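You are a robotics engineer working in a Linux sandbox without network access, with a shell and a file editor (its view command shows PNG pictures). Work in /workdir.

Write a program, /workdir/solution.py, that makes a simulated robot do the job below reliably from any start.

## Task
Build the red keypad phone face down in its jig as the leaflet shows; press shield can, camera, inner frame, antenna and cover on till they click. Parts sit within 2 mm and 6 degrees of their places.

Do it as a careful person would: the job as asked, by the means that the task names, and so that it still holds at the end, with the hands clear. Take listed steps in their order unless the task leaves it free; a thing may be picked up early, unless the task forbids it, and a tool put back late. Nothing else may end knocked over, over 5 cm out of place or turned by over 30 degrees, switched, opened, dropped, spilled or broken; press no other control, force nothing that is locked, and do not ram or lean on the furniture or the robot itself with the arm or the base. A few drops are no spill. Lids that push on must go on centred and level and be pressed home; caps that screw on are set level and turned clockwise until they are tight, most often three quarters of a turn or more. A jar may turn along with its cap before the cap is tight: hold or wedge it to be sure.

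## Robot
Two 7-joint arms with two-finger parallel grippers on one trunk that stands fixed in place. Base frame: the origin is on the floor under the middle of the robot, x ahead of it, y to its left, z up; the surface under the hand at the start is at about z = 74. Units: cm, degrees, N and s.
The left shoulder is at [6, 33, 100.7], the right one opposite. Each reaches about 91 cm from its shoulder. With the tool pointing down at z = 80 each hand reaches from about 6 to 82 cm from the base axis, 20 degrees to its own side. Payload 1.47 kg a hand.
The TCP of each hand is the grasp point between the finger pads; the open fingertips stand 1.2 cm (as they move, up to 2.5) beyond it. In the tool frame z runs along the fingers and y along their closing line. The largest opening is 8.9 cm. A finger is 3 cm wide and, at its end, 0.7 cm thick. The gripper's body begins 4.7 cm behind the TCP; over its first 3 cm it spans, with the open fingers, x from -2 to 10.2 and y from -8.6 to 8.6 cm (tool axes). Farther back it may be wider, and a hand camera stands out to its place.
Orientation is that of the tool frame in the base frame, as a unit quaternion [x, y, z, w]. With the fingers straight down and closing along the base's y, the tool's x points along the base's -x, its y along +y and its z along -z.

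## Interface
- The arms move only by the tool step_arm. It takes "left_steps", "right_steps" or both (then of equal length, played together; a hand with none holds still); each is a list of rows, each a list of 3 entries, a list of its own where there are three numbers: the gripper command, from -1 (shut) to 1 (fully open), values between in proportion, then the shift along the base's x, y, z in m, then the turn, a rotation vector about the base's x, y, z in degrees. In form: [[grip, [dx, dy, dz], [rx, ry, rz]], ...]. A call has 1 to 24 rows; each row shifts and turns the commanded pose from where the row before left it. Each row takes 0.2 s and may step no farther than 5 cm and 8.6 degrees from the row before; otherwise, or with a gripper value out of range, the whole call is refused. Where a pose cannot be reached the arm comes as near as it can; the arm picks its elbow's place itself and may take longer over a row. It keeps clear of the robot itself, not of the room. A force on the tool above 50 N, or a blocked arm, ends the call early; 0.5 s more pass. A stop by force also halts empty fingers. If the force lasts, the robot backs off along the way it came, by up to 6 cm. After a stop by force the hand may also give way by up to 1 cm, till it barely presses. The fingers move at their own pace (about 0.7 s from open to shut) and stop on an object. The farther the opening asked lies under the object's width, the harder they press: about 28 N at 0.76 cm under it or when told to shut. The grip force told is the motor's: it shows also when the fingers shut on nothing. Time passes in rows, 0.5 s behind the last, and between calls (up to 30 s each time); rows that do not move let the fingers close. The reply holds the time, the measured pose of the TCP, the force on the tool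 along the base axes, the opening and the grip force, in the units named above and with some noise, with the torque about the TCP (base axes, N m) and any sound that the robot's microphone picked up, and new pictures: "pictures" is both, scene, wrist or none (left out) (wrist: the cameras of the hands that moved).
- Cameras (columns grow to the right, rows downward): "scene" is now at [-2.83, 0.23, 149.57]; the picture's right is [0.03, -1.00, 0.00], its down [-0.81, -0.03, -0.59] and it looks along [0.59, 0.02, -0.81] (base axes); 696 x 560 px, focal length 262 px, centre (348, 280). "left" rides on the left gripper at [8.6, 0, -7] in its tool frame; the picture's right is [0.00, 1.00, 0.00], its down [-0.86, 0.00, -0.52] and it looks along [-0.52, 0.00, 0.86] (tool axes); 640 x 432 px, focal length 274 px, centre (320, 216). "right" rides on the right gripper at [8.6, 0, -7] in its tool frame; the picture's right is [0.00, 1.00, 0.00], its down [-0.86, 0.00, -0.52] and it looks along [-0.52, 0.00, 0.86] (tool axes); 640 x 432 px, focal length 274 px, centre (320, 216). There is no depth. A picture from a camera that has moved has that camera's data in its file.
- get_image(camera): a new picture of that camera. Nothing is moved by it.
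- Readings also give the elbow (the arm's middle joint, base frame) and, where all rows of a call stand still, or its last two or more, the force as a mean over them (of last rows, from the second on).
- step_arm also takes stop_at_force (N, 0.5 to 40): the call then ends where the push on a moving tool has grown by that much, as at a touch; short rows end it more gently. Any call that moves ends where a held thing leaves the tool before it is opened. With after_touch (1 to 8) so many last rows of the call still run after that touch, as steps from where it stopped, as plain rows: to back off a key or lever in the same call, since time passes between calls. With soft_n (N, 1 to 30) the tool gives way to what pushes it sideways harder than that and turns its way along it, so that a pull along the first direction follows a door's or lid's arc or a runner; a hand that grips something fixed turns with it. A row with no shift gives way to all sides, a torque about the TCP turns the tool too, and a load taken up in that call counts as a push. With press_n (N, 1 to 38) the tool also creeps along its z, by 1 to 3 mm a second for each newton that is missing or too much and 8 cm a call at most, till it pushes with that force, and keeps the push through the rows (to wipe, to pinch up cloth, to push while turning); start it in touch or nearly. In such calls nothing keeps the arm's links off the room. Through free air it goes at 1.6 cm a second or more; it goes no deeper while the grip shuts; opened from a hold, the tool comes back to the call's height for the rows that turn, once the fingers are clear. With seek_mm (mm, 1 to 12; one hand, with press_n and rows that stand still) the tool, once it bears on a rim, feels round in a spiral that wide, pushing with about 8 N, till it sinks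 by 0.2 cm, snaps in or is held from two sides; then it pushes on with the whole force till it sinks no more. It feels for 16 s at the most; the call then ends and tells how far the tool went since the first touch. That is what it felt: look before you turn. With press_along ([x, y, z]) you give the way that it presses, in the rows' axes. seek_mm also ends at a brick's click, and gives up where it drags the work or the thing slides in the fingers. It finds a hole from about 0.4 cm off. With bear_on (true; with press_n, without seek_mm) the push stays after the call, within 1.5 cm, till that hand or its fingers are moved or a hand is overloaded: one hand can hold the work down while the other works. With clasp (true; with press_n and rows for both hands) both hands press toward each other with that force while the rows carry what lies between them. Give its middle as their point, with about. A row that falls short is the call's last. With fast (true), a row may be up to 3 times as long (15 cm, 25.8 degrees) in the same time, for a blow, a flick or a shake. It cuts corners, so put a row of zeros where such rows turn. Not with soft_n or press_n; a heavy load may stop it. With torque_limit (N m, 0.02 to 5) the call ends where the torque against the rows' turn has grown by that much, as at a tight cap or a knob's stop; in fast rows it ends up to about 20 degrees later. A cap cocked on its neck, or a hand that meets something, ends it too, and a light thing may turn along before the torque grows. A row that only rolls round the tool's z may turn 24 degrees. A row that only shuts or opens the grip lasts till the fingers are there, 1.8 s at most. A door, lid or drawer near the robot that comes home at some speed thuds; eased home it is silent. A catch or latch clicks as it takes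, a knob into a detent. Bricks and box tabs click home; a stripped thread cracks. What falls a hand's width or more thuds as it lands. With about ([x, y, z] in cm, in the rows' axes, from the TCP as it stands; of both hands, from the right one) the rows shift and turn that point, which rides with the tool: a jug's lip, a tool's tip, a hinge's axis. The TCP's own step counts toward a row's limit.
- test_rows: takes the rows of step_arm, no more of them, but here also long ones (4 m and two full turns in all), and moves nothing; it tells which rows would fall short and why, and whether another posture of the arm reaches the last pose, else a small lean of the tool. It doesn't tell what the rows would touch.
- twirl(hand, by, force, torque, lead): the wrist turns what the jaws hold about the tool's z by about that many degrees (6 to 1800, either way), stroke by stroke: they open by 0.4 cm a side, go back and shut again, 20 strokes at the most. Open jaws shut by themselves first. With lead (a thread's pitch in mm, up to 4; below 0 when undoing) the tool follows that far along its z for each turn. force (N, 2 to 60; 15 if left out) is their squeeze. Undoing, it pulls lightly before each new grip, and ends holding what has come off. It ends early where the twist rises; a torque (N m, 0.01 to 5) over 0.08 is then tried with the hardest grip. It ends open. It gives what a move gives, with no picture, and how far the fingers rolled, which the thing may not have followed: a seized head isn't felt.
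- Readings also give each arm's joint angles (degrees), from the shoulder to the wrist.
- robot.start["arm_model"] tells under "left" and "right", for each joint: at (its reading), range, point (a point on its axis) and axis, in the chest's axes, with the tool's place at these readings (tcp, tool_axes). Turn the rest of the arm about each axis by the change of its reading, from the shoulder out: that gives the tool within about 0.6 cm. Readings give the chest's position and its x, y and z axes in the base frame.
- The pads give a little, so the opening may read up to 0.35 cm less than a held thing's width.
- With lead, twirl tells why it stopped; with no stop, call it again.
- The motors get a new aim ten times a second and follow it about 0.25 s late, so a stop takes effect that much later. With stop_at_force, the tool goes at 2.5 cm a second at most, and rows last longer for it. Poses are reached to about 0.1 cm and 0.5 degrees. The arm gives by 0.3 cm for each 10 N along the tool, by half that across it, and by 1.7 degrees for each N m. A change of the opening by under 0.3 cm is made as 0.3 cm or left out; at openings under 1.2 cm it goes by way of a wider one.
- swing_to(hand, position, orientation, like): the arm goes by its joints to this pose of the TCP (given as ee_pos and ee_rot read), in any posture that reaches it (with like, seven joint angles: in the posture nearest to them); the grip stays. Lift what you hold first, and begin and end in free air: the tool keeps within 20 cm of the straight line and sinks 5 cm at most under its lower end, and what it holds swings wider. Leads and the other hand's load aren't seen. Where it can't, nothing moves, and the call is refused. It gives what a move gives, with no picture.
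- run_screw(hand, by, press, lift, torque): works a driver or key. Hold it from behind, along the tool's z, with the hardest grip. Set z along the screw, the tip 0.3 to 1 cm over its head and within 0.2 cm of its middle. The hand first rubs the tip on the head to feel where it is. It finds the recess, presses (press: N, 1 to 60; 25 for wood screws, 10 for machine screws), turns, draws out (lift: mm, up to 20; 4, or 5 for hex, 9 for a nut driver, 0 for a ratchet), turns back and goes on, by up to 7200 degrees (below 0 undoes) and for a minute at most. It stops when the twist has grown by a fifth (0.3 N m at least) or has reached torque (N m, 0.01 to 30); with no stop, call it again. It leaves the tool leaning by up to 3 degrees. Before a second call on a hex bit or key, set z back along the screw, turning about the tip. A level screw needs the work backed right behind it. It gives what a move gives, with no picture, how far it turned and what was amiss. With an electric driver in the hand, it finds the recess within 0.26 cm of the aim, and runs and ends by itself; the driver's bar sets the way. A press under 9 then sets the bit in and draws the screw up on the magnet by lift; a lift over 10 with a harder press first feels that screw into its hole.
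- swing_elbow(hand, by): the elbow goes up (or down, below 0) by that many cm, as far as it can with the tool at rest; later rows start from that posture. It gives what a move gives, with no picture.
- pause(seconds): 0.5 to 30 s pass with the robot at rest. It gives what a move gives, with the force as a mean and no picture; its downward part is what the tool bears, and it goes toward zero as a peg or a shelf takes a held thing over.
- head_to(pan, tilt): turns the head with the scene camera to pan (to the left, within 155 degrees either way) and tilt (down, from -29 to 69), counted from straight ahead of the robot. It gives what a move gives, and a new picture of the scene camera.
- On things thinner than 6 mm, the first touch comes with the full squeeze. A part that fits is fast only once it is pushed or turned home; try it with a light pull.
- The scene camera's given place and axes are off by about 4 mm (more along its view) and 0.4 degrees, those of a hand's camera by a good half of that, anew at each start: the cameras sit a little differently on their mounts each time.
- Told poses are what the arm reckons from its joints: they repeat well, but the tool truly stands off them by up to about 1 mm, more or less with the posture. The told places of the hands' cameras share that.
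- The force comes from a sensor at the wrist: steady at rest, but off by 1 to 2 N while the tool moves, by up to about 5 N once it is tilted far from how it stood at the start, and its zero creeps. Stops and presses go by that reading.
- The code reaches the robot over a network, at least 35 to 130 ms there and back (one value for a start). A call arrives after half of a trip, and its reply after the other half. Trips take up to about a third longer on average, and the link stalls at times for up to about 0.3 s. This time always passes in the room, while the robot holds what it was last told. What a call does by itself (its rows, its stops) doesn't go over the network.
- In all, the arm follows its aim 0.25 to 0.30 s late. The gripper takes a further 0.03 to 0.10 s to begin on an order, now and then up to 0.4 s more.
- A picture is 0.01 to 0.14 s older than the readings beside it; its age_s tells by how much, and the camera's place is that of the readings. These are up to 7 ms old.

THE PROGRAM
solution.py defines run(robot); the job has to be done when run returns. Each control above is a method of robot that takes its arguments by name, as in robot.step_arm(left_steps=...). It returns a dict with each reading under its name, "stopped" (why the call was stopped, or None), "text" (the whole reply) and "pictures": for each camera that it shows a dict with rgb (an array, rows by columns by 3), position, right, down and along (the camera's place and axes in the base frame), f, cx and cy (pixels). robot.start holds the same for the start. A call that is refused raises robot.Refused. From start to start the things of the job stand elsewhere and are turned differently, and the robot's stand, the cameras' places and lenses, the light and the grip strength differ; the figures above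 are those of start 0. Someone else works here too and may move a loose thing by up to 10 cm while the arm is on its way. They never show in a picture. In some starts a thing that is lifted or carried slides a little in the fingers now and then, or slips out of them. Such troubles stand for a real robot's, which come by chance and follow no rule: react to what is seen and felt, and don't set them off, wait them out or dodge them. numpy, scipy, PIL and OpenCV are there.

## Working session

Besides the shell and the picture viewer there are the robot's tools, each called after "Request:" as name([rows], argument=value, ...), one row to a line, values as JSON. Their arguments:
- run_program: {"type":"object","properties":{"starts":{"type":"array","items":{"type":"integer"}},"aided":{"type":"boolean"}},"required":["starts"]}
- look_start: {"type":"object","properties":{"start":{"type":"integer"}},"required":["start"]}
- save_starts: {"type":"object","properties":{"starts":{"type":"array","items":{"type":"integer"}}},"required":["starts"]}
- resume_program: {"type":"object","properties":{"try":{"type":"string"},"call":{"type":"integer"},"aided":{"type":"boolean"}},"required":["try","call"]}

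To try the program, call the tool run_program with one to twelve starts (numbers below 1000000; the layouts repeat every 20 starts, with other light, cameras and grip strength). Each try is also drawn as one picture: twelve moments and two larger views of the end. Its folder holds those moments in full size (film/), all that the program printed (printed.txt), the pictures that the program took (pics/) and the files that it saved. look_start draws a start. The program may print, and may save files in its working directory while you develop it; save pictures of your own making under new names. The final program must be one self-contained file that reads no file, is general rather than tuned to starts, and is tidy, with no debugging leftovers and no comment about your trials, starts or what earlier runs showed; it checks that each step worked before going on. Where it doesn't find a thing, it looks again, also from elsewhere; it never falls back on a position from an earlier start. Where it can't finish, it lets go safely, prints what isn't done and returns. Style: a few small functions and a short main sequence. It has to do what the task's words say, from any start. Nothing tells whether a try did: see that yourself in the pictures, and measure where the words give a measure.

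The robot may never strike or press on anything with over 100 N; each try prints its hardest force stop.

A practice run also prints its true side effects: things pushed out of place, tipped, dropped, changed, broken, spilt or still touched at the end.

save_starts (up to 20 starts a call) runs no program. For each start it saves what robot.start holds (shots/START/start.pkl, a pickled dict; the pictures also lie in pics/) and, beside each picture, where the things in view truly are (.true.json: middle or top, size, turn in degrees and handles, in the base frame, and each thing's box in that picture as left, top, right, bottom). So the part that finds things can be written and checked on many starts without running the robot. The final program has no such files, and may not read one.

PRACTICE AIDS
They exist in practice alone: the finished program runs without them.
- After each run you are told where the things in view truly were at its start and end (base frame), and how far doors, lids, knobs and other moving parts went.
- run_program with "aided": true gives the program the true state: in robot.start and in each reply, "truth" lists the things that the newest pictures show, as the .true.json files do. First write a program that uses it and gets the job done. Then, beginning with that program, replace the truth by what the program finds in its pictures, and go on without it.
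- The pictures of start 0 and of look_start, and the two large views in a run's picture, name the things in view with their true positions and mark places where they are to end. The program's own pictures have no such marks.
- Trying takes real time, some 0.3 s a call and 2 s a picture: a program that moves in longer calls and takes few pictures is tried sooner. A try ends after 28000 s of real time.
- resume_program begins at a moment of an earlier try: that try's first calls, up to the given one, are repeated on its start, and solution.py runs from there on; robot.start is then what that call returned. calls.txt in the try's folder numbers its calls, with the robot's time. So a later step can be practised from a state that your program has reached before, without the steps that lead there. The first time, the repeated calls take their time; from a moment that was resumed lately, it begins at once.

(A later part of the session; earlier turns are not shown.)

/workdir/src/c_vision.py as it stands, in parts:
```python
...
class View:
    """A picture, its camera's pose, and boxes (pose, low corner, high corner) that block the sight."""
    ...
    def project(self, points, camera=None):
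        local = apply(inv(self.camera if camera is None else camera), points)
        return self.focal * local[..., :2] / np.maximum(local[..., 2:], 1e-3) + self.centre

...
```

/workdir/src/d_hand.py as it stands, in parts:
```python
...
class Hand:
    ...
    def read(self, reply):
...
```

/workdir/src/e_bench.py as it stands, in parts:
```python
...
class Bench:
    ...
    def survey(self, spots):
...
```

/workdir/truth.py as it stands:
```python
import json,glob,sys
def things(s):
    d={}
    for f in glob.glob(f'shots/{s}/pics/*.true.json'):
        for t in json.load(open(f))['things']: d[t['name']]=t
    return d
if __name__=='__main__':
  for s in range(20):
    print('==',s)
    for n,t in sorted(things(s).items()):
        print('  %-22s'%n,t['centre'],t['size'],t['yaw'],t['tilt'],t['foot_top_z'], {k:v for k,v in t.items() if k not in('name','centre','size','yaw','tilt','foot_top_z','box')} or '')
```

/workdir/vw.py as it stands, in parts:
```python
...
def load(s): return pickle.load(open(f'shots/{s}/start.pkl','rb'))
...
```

View /workdir/v/a.png

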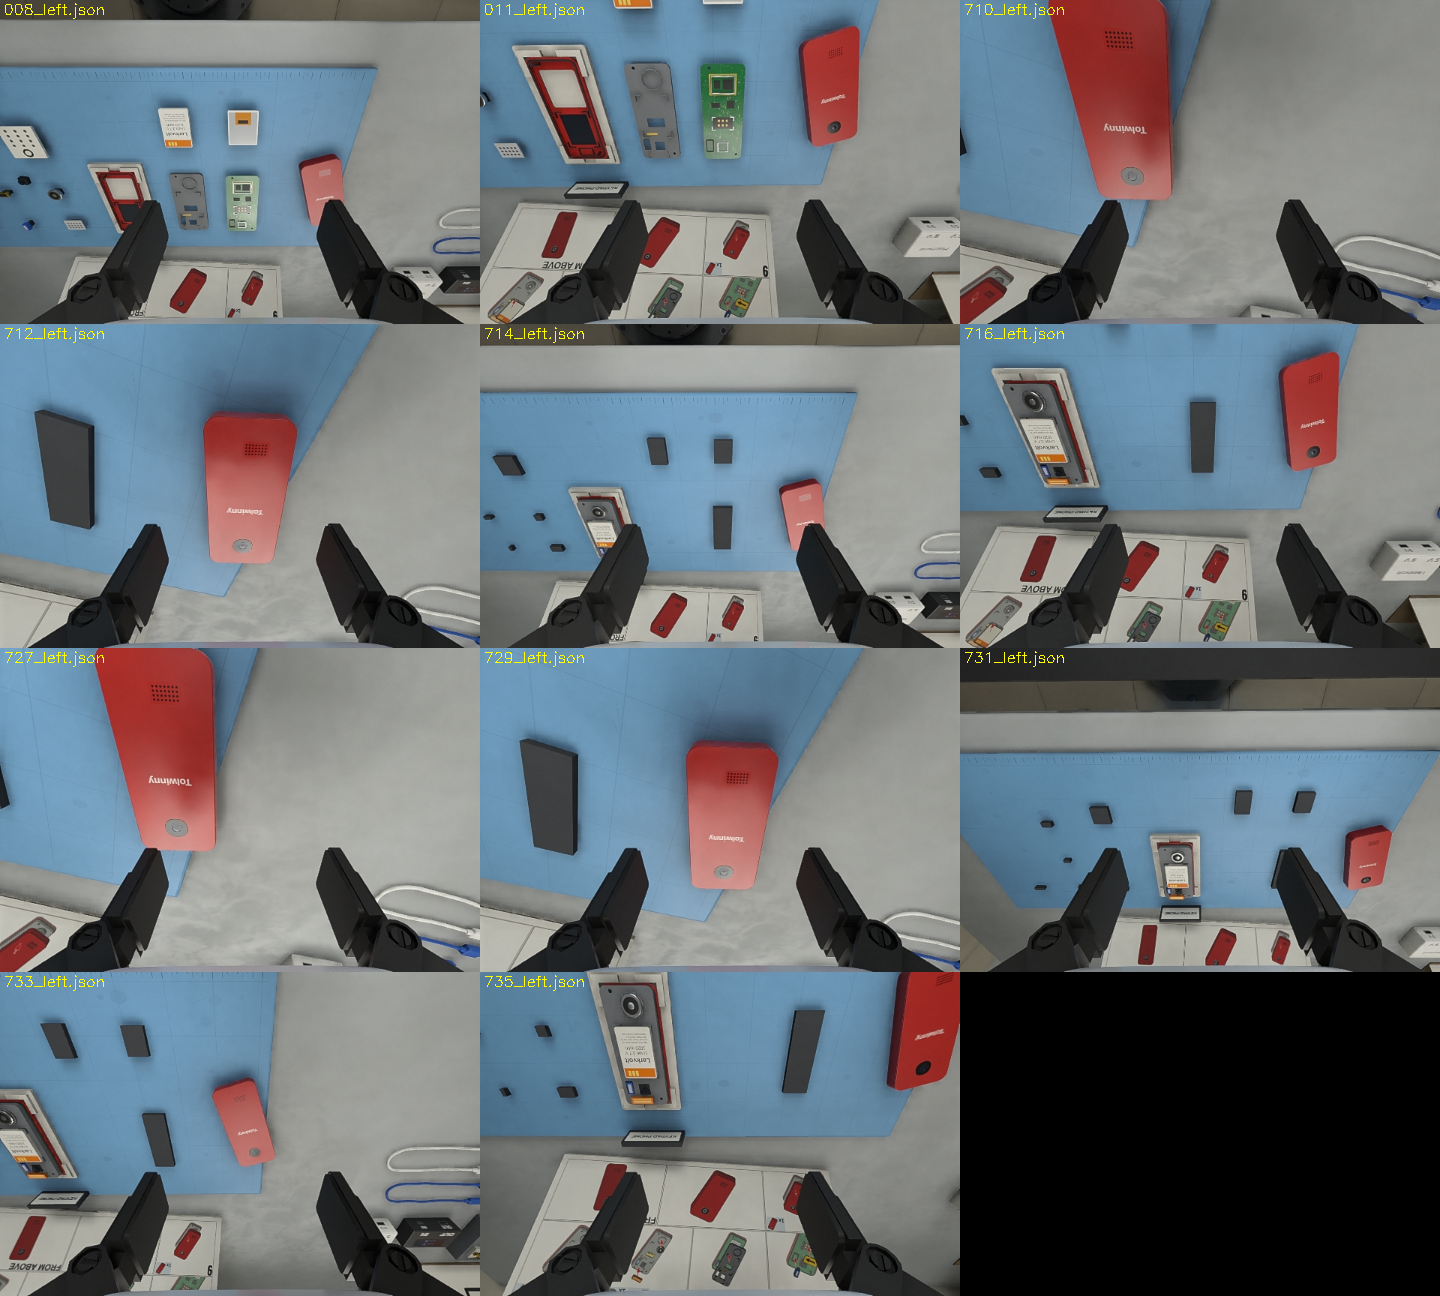

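```bash
cd /workdir && python - <<'E'
from truth import things
import numpy as np
for s in range(20):
    T=things(s); sh=T.get('red face shell')
    m=np.array(sh['centre'][:2])-(4,0)
    o='%2d mat %s |'%(s,m)
    for n in ('grey inner frame','red battery cover','square camera'):
        t=T.get(n)
        o+=' %s ?|'%n[:4] if t is None else ' %s %s y%d t%d z%s|'%(n.split()[-1],(np.array(t['centre'][:2])-m).round(1),(t['yaw']+270)%360-180,t['tilt'],t['foot_top_z'])
    print(o)
T=things(3)
for n,t in T.items(): print(n,t['centre'],t['size'],t['yaw'])
E
```

```text
 0 mat [50. -6.] | frame [ 4.5 10. ] y0 t0 z[74.6, 75.4]| cover [-0.1 31.2] y171 t0 z[74.6, 76.1]| camera [ 16.5 -16.1] y-133 t30 z[74.0, 75.6]|
 1 mat [50. -1.] | frame [ 4.5 10. ] y0 t0 z[74.6, 75.4]| cover [10.8 30. ] y168 t0 z[74.6, 76.1]| camera [  6.2 -25.7] y120 t0 z[74.6, 75.5]|
 2 mat [45. -6.] | frame [ 4.5 10. ] y0 t0 z[74.6, 75.4]| cover [ 1.4 32. ] y-90 t0 z[74.6, 76.1]| camera [-11.3  -2.9] y53 t0 z[74.6, 75.5]|
 3 mat [40.  4.] | frame [ 8.1 10.5] y-12 t0 z[74.6, 75.4]| cover [11.6 32.4] y-132 t0 z[74.6, 76.1]| camera [ 13.6 -13.6] y-43 t0 z[74.6, 75.5]|
 4 mat [40.  9.] | frame [11.7 27.6] y19 t0 z[74.6, 75.4]| cover [-6.8 29.1] y-63 t0 z[74.6, 76.1]| squa ?|
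 5 mat [55. -6.] | frame [ 4.5 10. ] y0 t0 z[74.6, 75.4]| cover [ 8.8 34.5] y-89 t5 z[74.0, 76.6]| camera [-11.7  -0.2] y173 t0 z[74.6, 75.5]|
 6 mat [40. -1.] | frame [ 4.5 10. ] y0 t0 z[74.6, 75.4]| cover [ 9.7 31. ] y-54 t0 z[74.6, 76.1]| squa ?|
 7 mat [40.  4.] | frame [8.3 9.7] y-13 t0 z[74.6, 75.4]| cover [ 4.6 30.1] y159 t0 z[74.6, 76.1]| squa ?|
 8 mat [45. -6.] | frame [ 4.5 10. ] y0 t0 z[74.6, 75.4]| cover [ 9. 27.] y-171 t0 z[74.6, 76.1]| squa ?|
 9 mat [ 40. -11.] | frame [ 7.9 33.6] y-58 t0 z[74.6, 75.4]| cover [-7.8 27.9] y-159 t0 z[74.6, 76.1]| camera [ 12.7 -22.5] y78 t0 z[74.6, 75.5]|
10 mat [40. -6.] | frame [ 4.5 10. ] y0 t0 z[74.6, 75.4]| cover [-4.9 27.2] y171 t0 z[74.6, 76.1]| camera [ -9.7 -20.4] y-72 t0 z[74.6, 75.5]|
11 mat [40. -1.] | frame [ 8.  10.7] y172 t0 z[74.6, 75.4]| cover [11.4 33.5] y154 t7 z[74.0, 76.2]| squa ?|
12 mat [40. -6.] | frame [ 4.5 10. ] y0 t0 z[74.6, 75.4]| cover [-0.9 30.9] y-51 t0 z[74.6, 76.1]| camera [ -8.7 -22.1] y166 t0 z[74.6, 75.5]|
13 mat [45. -1.] | frame [ 4.5 10. ] y0 t0 z[74.6, 75.4]| cover [ 1.8 29.8] y140 t0 z[74.6, 76.1]| camera [ 15.4 -25.1] y-102 t0 z[74.6, 75.5]|
14 mat [40. -6.] | frame [ 4.5 10. ] y0 t0 z[74.6, 75.4]| cover [ 6.9 28.1] y13 t0 z[74.6, 76.1]| squa ?|
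15 mat [55. -6.] | frame [ 4.5 10. ] y0 t0 z[74.6, 75.4]| cover [ 2.2 29.7] y161 t0 z[74.6, 76.1]| camera [ 13.8 -11.2] y45 t0 z[74.6, 75.5]|
16 mat [40.  9.] | frame [ 4.5 10. ] y0 t0 z[74.6, 75.4]| cover [ 0.7 29. ] y-27 t0 z[74.6, 76.1]| camera [ 17.3 -30.4] y-87 t0 z[74.0, 74.9]|
17 mat [65. -6.] | frame [ 4.5 10. ] y0 t0 z[74.6, 75.4]| cover [-4.2 30.7] y-139 t0 z[74.6, 76.1]| camera [-11.4  -4.8] y-75 t0 z[74.6, 75.5]|
18 mat [40. -1.] | frame [ 4.5 10. ] y0 t0 z[74.6, 75.4]| cover [ 1.8 31.1] y18 t0 z[74.6, 76.1]| camera [ -0.3 -14.6] y-11 t0 z[74.6, 75.5]|
19 mat [45. -1.] | frame [ 8.2 30.9] y-31 t0 z[74.6, 75.4]| cover [-11.7  26.8] y13 t0 z[74.6, 76.1]| camera [  6.  -22.6] y-160 t0 z[74.6, 75.5]|
gold earpiece [42.0, -14.5, 75.5] [1.6, 0.9, 0.4] -90.0
small screen [31.0, 22.5, 75.5] [3.8, 4.6, 0.3] -90.0
white keymat [33.0, -6.5, 75.5] [4.5, 4.6, 0.5] -90.0
green main board [44.5, 22.5, 75.5] [5.0, 12.0, 0.4] -90.0
blue vibration motor [49.0, -14.5, 75.6] [0.7, 1.5, 0.7] -90.0
yellow sim card [34.5, -15.0, 75.3] [2.5, 1.5, 0.1] -90.0
round loudspeaker [42.0, -6.5, 75.5] [2.0, 2.0, 0.4] -90.0
white battery pack [31.0, 14.0, 75.5] [3.6, 5.2, 0.5] -90.0
shield can [49.0, -6.5, 75.2] [3.0, 2.2, 0.3] -90.0
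square camera [53.6, -9.6, 75.0] [1.2, 1.2, 0.9] -133.0
grey inner frame [48.1, 14.5, 75.0] [5.1, 12.1, 0.8] -102.0
orange antenna [49.0, -22.0, 75.5] [2.6, 0.8, 0.5] -90.0
red battery cover [51.6, 36.4, 75.4] [5.6, 12.6, 1.5] 138.0
red face shell [44.0, 4.0, 75.9] [5.6, 12.6, 1.4] -90.0
blue job board [40.0, 4.0, 75.9] [68.0, 32.0, 3.8] -90.0
keypad phone leaflet [70.9, -0.2, 87.3] [42.0, 19.3, 26.5] -94.0
```

```bash
cd /workdir && python - <<'E'
from truth import things
import numpy as np,pickle,glob
for s in range(20):
    T=things(s); sh=T.get('red face shell')
    m=np.array(sh['centre'][:2])-(4,0)
    for f in glob.glob(f'runs/01[13]_start{s}/survey.pkl'):
        for t in pickle.load(open(f,'rb'))['truth']: T.setdefault(t['name'],t)
    o='%2d'%s
    for n,t in T.items():
        if 'leaflet' in n or 'camera' in n: o+=' | %s %s y%d %s'%(n.split()[-1],(np.array(t['centre'][:2])-m).round(1),(t['yaw']+270)%360-180,t['foot_top_z'])
    print(o,[n for n in T if n.split()[-1] not in 'earpiece screen keymat board motor card loudspeaker pack can camera frame antenna cover shell leaflet'.split()])
E
```

```text
 0 | camera [ 16.5 -16.1] y-133 [74.0, 75.6] | leaflet [29.3  0.6] y-1 [74.0, 100.5] ['white usb lead', 'white wide usb plug', 'white small usb plug']
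 1 | camera [  6.2 -25.7] y120 [74.6, 75.5] []
 2 | camera [-11.3  -2.9] y53 [74.6, 75.5] | leaflet [28.6 10.4] y2 [74.0, 100.5] []
 3 | camera [ 13.6 -13.6] y-43 [74.6, 75.5] | leaflet [30.9 -4.2] y-4 [74.0, 100.5] ['white usb lead', 'white wide usb plug', 'white small usb plug']
 4 | leaflet [28.8 -2.9] y-1 [74.0, 100.5] | camera [-13.6 -17.9] y48 [74.6, 75.5] ['white usb lead', 'white wide usb plug', 'white small usb plug']
 5 | camera [-11.7  -0.2] y173 [74.6, 75.5] | leaflet [30.5 -4.4] y-7 [74.0, 100.5] ['white usb lead', 'white wide usb plug', 'white small usb plug']
 6 | leaflet [27.9 -0.2] y2 [74.0, 100.5] | camera [-15.6   2.8] y-49 [74.6, 75.5] ['white usb lead', 'white wide usb plug', 'white small usb plug']
 7 | leaflet [30.7 -2.4] y-8 [74.0, 100.5] | camera [-16.9 -10.4] y75 [74.0, 75.2] ['white usb lead', 'white wide usb plug', 'white small usb plug']
 8 | leaflet [31.1  9.5] y-4 [74.0, 100.5] | camera [-16.4  -4.9] y58 [74.0, 75.7] ['white usb lead', 'white wide usb plug', 'white small usb plug']
 9 | camera [ 12.7 -22.5] y78 [74.6, 75.5] | leaflet [30.6  0.2] y-3 [74.0, 100.5] ['white usb lead', 'white wide usb plug', 'white small usb plug']
10 | camera [ -9.7 -20.4] y-72 [74.6, 75.5] | leaflet [30.6  7.1] y-2 [74.0, 100.5] []
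11 | leaflet [30.6 -2.4] y-3 [74.0, 100.5] | camera [-13.3  -0.1] y-49 [74.6, 75.5] ['white usb lead', 'white wide usb plug', 'white small usb plug']
12 | camera [ -8.7 -22.1] y166 [74.6, 75.5] | leaflet [30.7 -5.7] y0 [74.0, 100.5] []
13 | camera [ 15.4 -25.1] y-102 [74.6, 75.5] []
14 | leaflet [29.1  8. ] y4 [74.0, 100.5] | camera [-17.1  -1.9] y-118 [74.0, 75.2] ['white usb lead', 'white wide usb plug', 'white small usb plug']
15 | camera [ 13.8 -11.2] y45 [74.6, 75.5] []
16 | camera [ 17.3 -30.4] y-87 [74.0, 74.9] | leaflet [29.9 -7.7] y-3 [74.0, 100.5] ['white usb lead', 'white wide usb plug', 'white small usb plug']
17 | camera [-11.4  -4.8] y-75 [74.6, 75.5] | leaflet [28.9  7.1] y-3 [74.0, 100.5] ['white usb lead', 'white wide usb plug']
18 | camera [ -0.3 -14.6] y-11 [74.6, 75.5] | leaflet [30.5  5. ] y-5 [74.0, 100.5] []
19 | camera [  6.  -22.6] y-160 [74.6, 75.5] | leaflet [30.4 -8.4] y-8 [74.0, 100.5] []
```

```bash
cd /workdir && python - <<'E'
import cv2,numpy as np,glob
ims=[]
for s in (0,3,5,11,15,16):
    f=glob.glob(f'shots/{s}/pics/*scene.png')[0]; im=cv2.imread(f); im=im[60:400,110:590]; cv2.putText(im:=im.copy(),str(s),(3,14),0,.5,(0,255,255),1); ims.append(im)
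cv2.imwrite('v/a.png',np.vstack([np.hstack(ims[i:i+3]) for i in (0,3)]))
E
```

```text
(no output)
```

View /workdir/v/a.png

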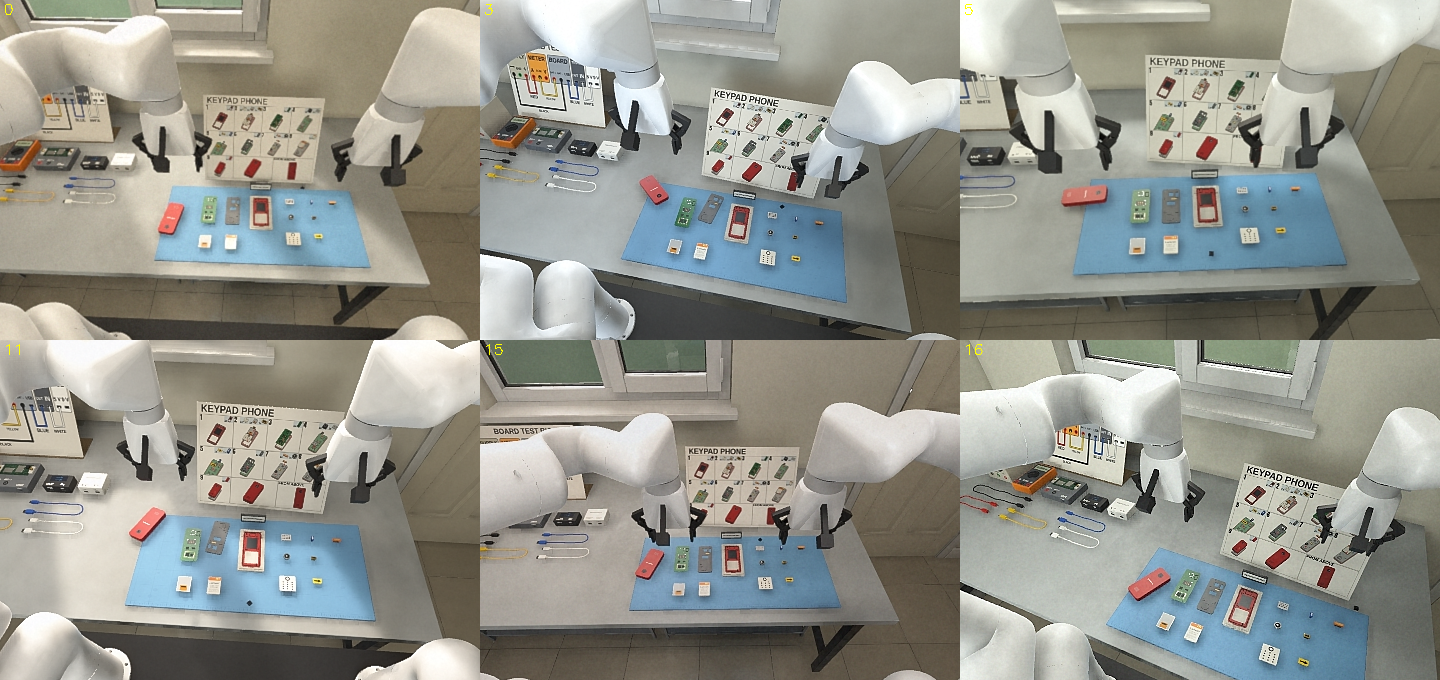

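```bash
cd /workdir && export OPENBLAS_NUM_THREADS=1 && cat > t8.py <<'E'
exec(open('ld.py').read())
rows=[]
for s in (0,7,8,14,16):
    D=pickle.load(open(f'runs/013_start{s}/survey.pkl','rb'))
    t=[t for t in D['truth'] if 'camera' in t['name']][0]; print(s,{k:v for k,v in t.items() if k!='box'})
    ims=[]
    for k,p in D['pics'].items():
        v=View(p); c=np.array(t['centre']); px=v.project(c[None])[0]
        if 20<px[0]<620 and 20<px[1]<412:
            im=cv2.getRectSubPix(p['rgb'].copy(),(48,48),tuple(map(float,px))); im=cv2.resize(im,(240,240),interpolation=cv2.INTER_CUBIC)[...,::-1].copy()
            cv2.putText(im,'%d %s'%(s,(v.camera[:3,3]-c).round()),(3,14),0,.45,(0,255,255),1); ims.append(im)
    ims=(ims+[np.zeros((240,240,3),'u1')]*5)[:5]; rows.append(np.hstack(ims))
cv2.imwrite('v/a.png',np.vstack(rows))
E
python t8.py
```

```text
0 {'name': 'square camera', 'centre': [66.5, -22.1, 74.8], 'size': [1.2, 1.2, 0.9], 'yaw': 137.0, 'tilt': 30, 'foot_top_z': [74.0, 75.6]}
7 {'name': 'square camera', 'centre': [23.1, -6.4, 74.6], 'size': [1.2, 1.2, 0.9], 'yaw': -15.0, 'tilt': 90, 'foot_top_z': [74.0, 75.2]}
8 {'name': 'square camera', 'centre': [28.6, -10.9, 74.8], 'size': [1.2, 1.2, 0.9], 'yaw': -32.0, 'tilt': 46, 'foot_top_z': [74.0, 75.7]}
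14 {'name': 'square camera', 'centre': [22.9, -7.9, 74.6], 'size': [1.2, 1.2, 0.9], 'yaw': 152.0, 'tilt': 90, 'foot_top_z': [74.0, 75.2]}
16 {'name': 'square camera', 'centre': [57.3, -21.4, 74.4], 'size': [1.2, 1.2, 0.9], 'yaw': -177.0, 'tilt': 0, 'foot_top_z': [74.0, 74.9]}
```

View /workdir/v/a.png

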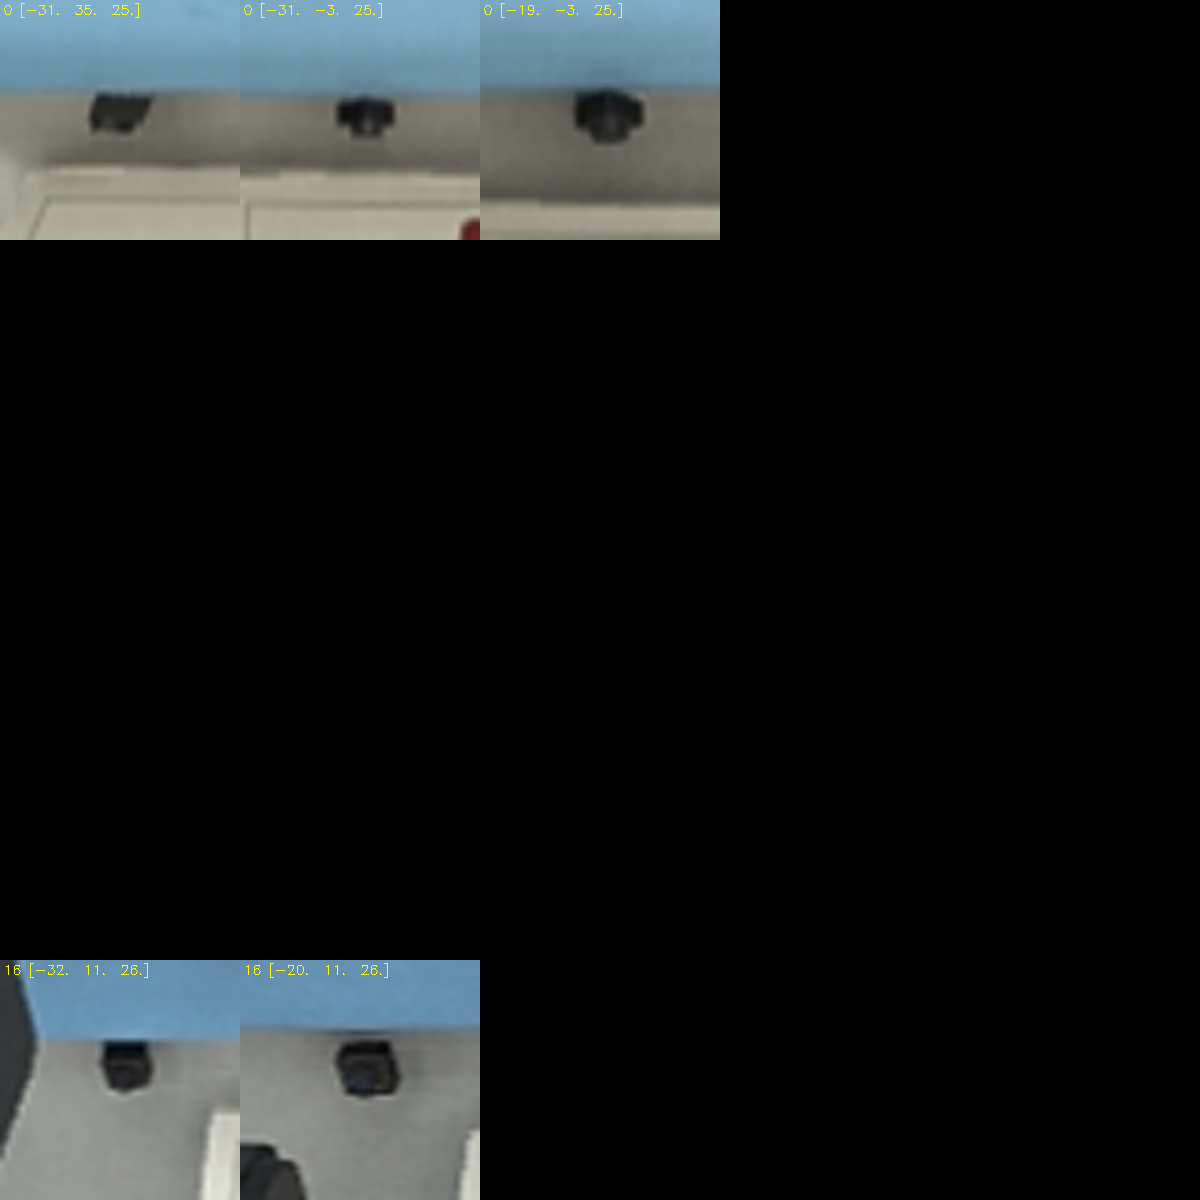

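```bash
cd /workdir && head -40 t7.py | cut -c1-220; python - <<'E'
import pickle
s=pickle.load(open('/workdir/shots/0/start.pkl','rb'))
print([k for k in s])
for j in s['arm_model']['right']['joints'] if 'joints' in s['arm_model']['right'] else [s['arm_model']['right']]: print(j)
E
```

```text
exec(open('ld.py').read()); exec(open('expc.py').read().split('# name')[0])
acc={n:[] for n in SHAPES}; cols={n:[] for n in SHAPES}
for f in sorted(glob.glob('runs/01[13]*/survey.pkl')):
    D=pickle.load(open(f,'rb')); T={t['name']:t for t in D['truth']}
    for p in D['pics'].values():
        v=View(p); v.blinds=blinds(v.told@inv(CAM),8.9)
        im,seen,pts=top_view(v,74.6,2); blue=seen&(im[...,2]-im[...,0]>.18*im.mean(2)+5); mat=np.median(im[blue],0)
        for n,S in SHAPES.items():
            t=T.get(TRUE[n])
            if t is None or t['tilt']>2: continue
            P=flat((*t['centre'][:2],t['foot_top_z'][0]-S.low[2]+(.2 if n=='shell' else 0)),t['yaw']+90)
            if not v.sees(apply(P,S.points)).all() or np.linalg.norm((P-v.camera)[:2,3])>26: continue
            P,q,_=fit(S,P,[v],(.4,.4,0,0,0,1),span=4)
            h=S.size.max()/2+1; g=np.linspace(h,-h,110); q=np.stack(np.meshgrid(g,g,[0.],indexing='ij'),-1)[:,:,0]
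            c=v.sample(v.project(apply(P,q)))*np.array(MAT)/mat; acc[n].append(c)
            ins=(np.abs(q[...,:2])<S.size/2*.9).all(-1); cols[n].append(c[ins].mean(0))
rows=[]
for n,S in SHAPES.items():
    a=np.array(acc[n]); h=S.size.max()/2+1; g=np.linspace(h,-h,110); q=np.stack(np.meshgrid(g,g,indexing='ij'),-1).reshape(-1,2)
    d=S.colour_at(q).reshape(110,110,3); ins=(np.abs(q)<S.size/2*.9).all(-1).reshape(110,110)
    c=np.array(cols[n]); o=np.argsort(c.sum(1))
    print(n,len(a),'model',d[ins].mean(0).round(),'median',np.median(c,0).round(),'lo',c[o[0]].round(),'hi',c[o[-1]].round())
    rows.append(np.vstack([d,np.median(a,0),a[o[0]],a[o[len(o)//4]],a[o[3*len(o)//4]],a[o[-1]]]))
save('a',np.hstack(rows))
['stopped', 'text', 'clock', 'left_ee_pos', 'left_ee_rot', 'left_force', 'left_wrist_torque', 'left_finger_gap', 'left_finger_force', 'left_joint angles', 'left_elbow', 'right_ee_pos', 'right_ee_rot', 'right_force', 'right_wrist_torque', 'right_finger_gap', 'right_finger_force', 'right_joint angles', 'right_elbow', 'chest position', 'chest axes', 'head pan, tilt', 'pictures', 'arm_model']
{'at': [75.66, -41.08, -41.07, 120.0, -25.69, 92.98, -139.02], 'range': [[-175.0, 175.0], [-116.0, 118.0], [-175.0, 175.0], [-3.0, 181.0], [-175.0, 175.0], [-95.0, 178.0], [-175.0, 175.0]], 'point': [[6.0, -33.0, 0.0], [6.0, -33.0, 0.0], [1.23, -51.65, 22.09], [5.31, -49.62, 24.69], [33.07, -29.98, 33.45], [33.07, -29.98, 33.45], [38.83, -25.01, 23.75]], 'axis': [[0.0, 0.0, 1.0], [-0.9688, 0.2477, 0.0], [-0.1628, -0.6366, 0.7538], [-0.6077, 0.6666, 0.4317], [0.7545, 0.6542, 0.0522], [-0.655, 0.7556, -0.0013], [0.001, -0.0009, -1.0]], 'slides': [False, False, False, False, False, False, False], 'tcp': [38.84, -25.03, 8.77], 'tool_axes': [[-1.0, 0.001, -0.001], [0.001, 1.0, -0.0009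], [0.001, -0.0009, -1.0]]}
```

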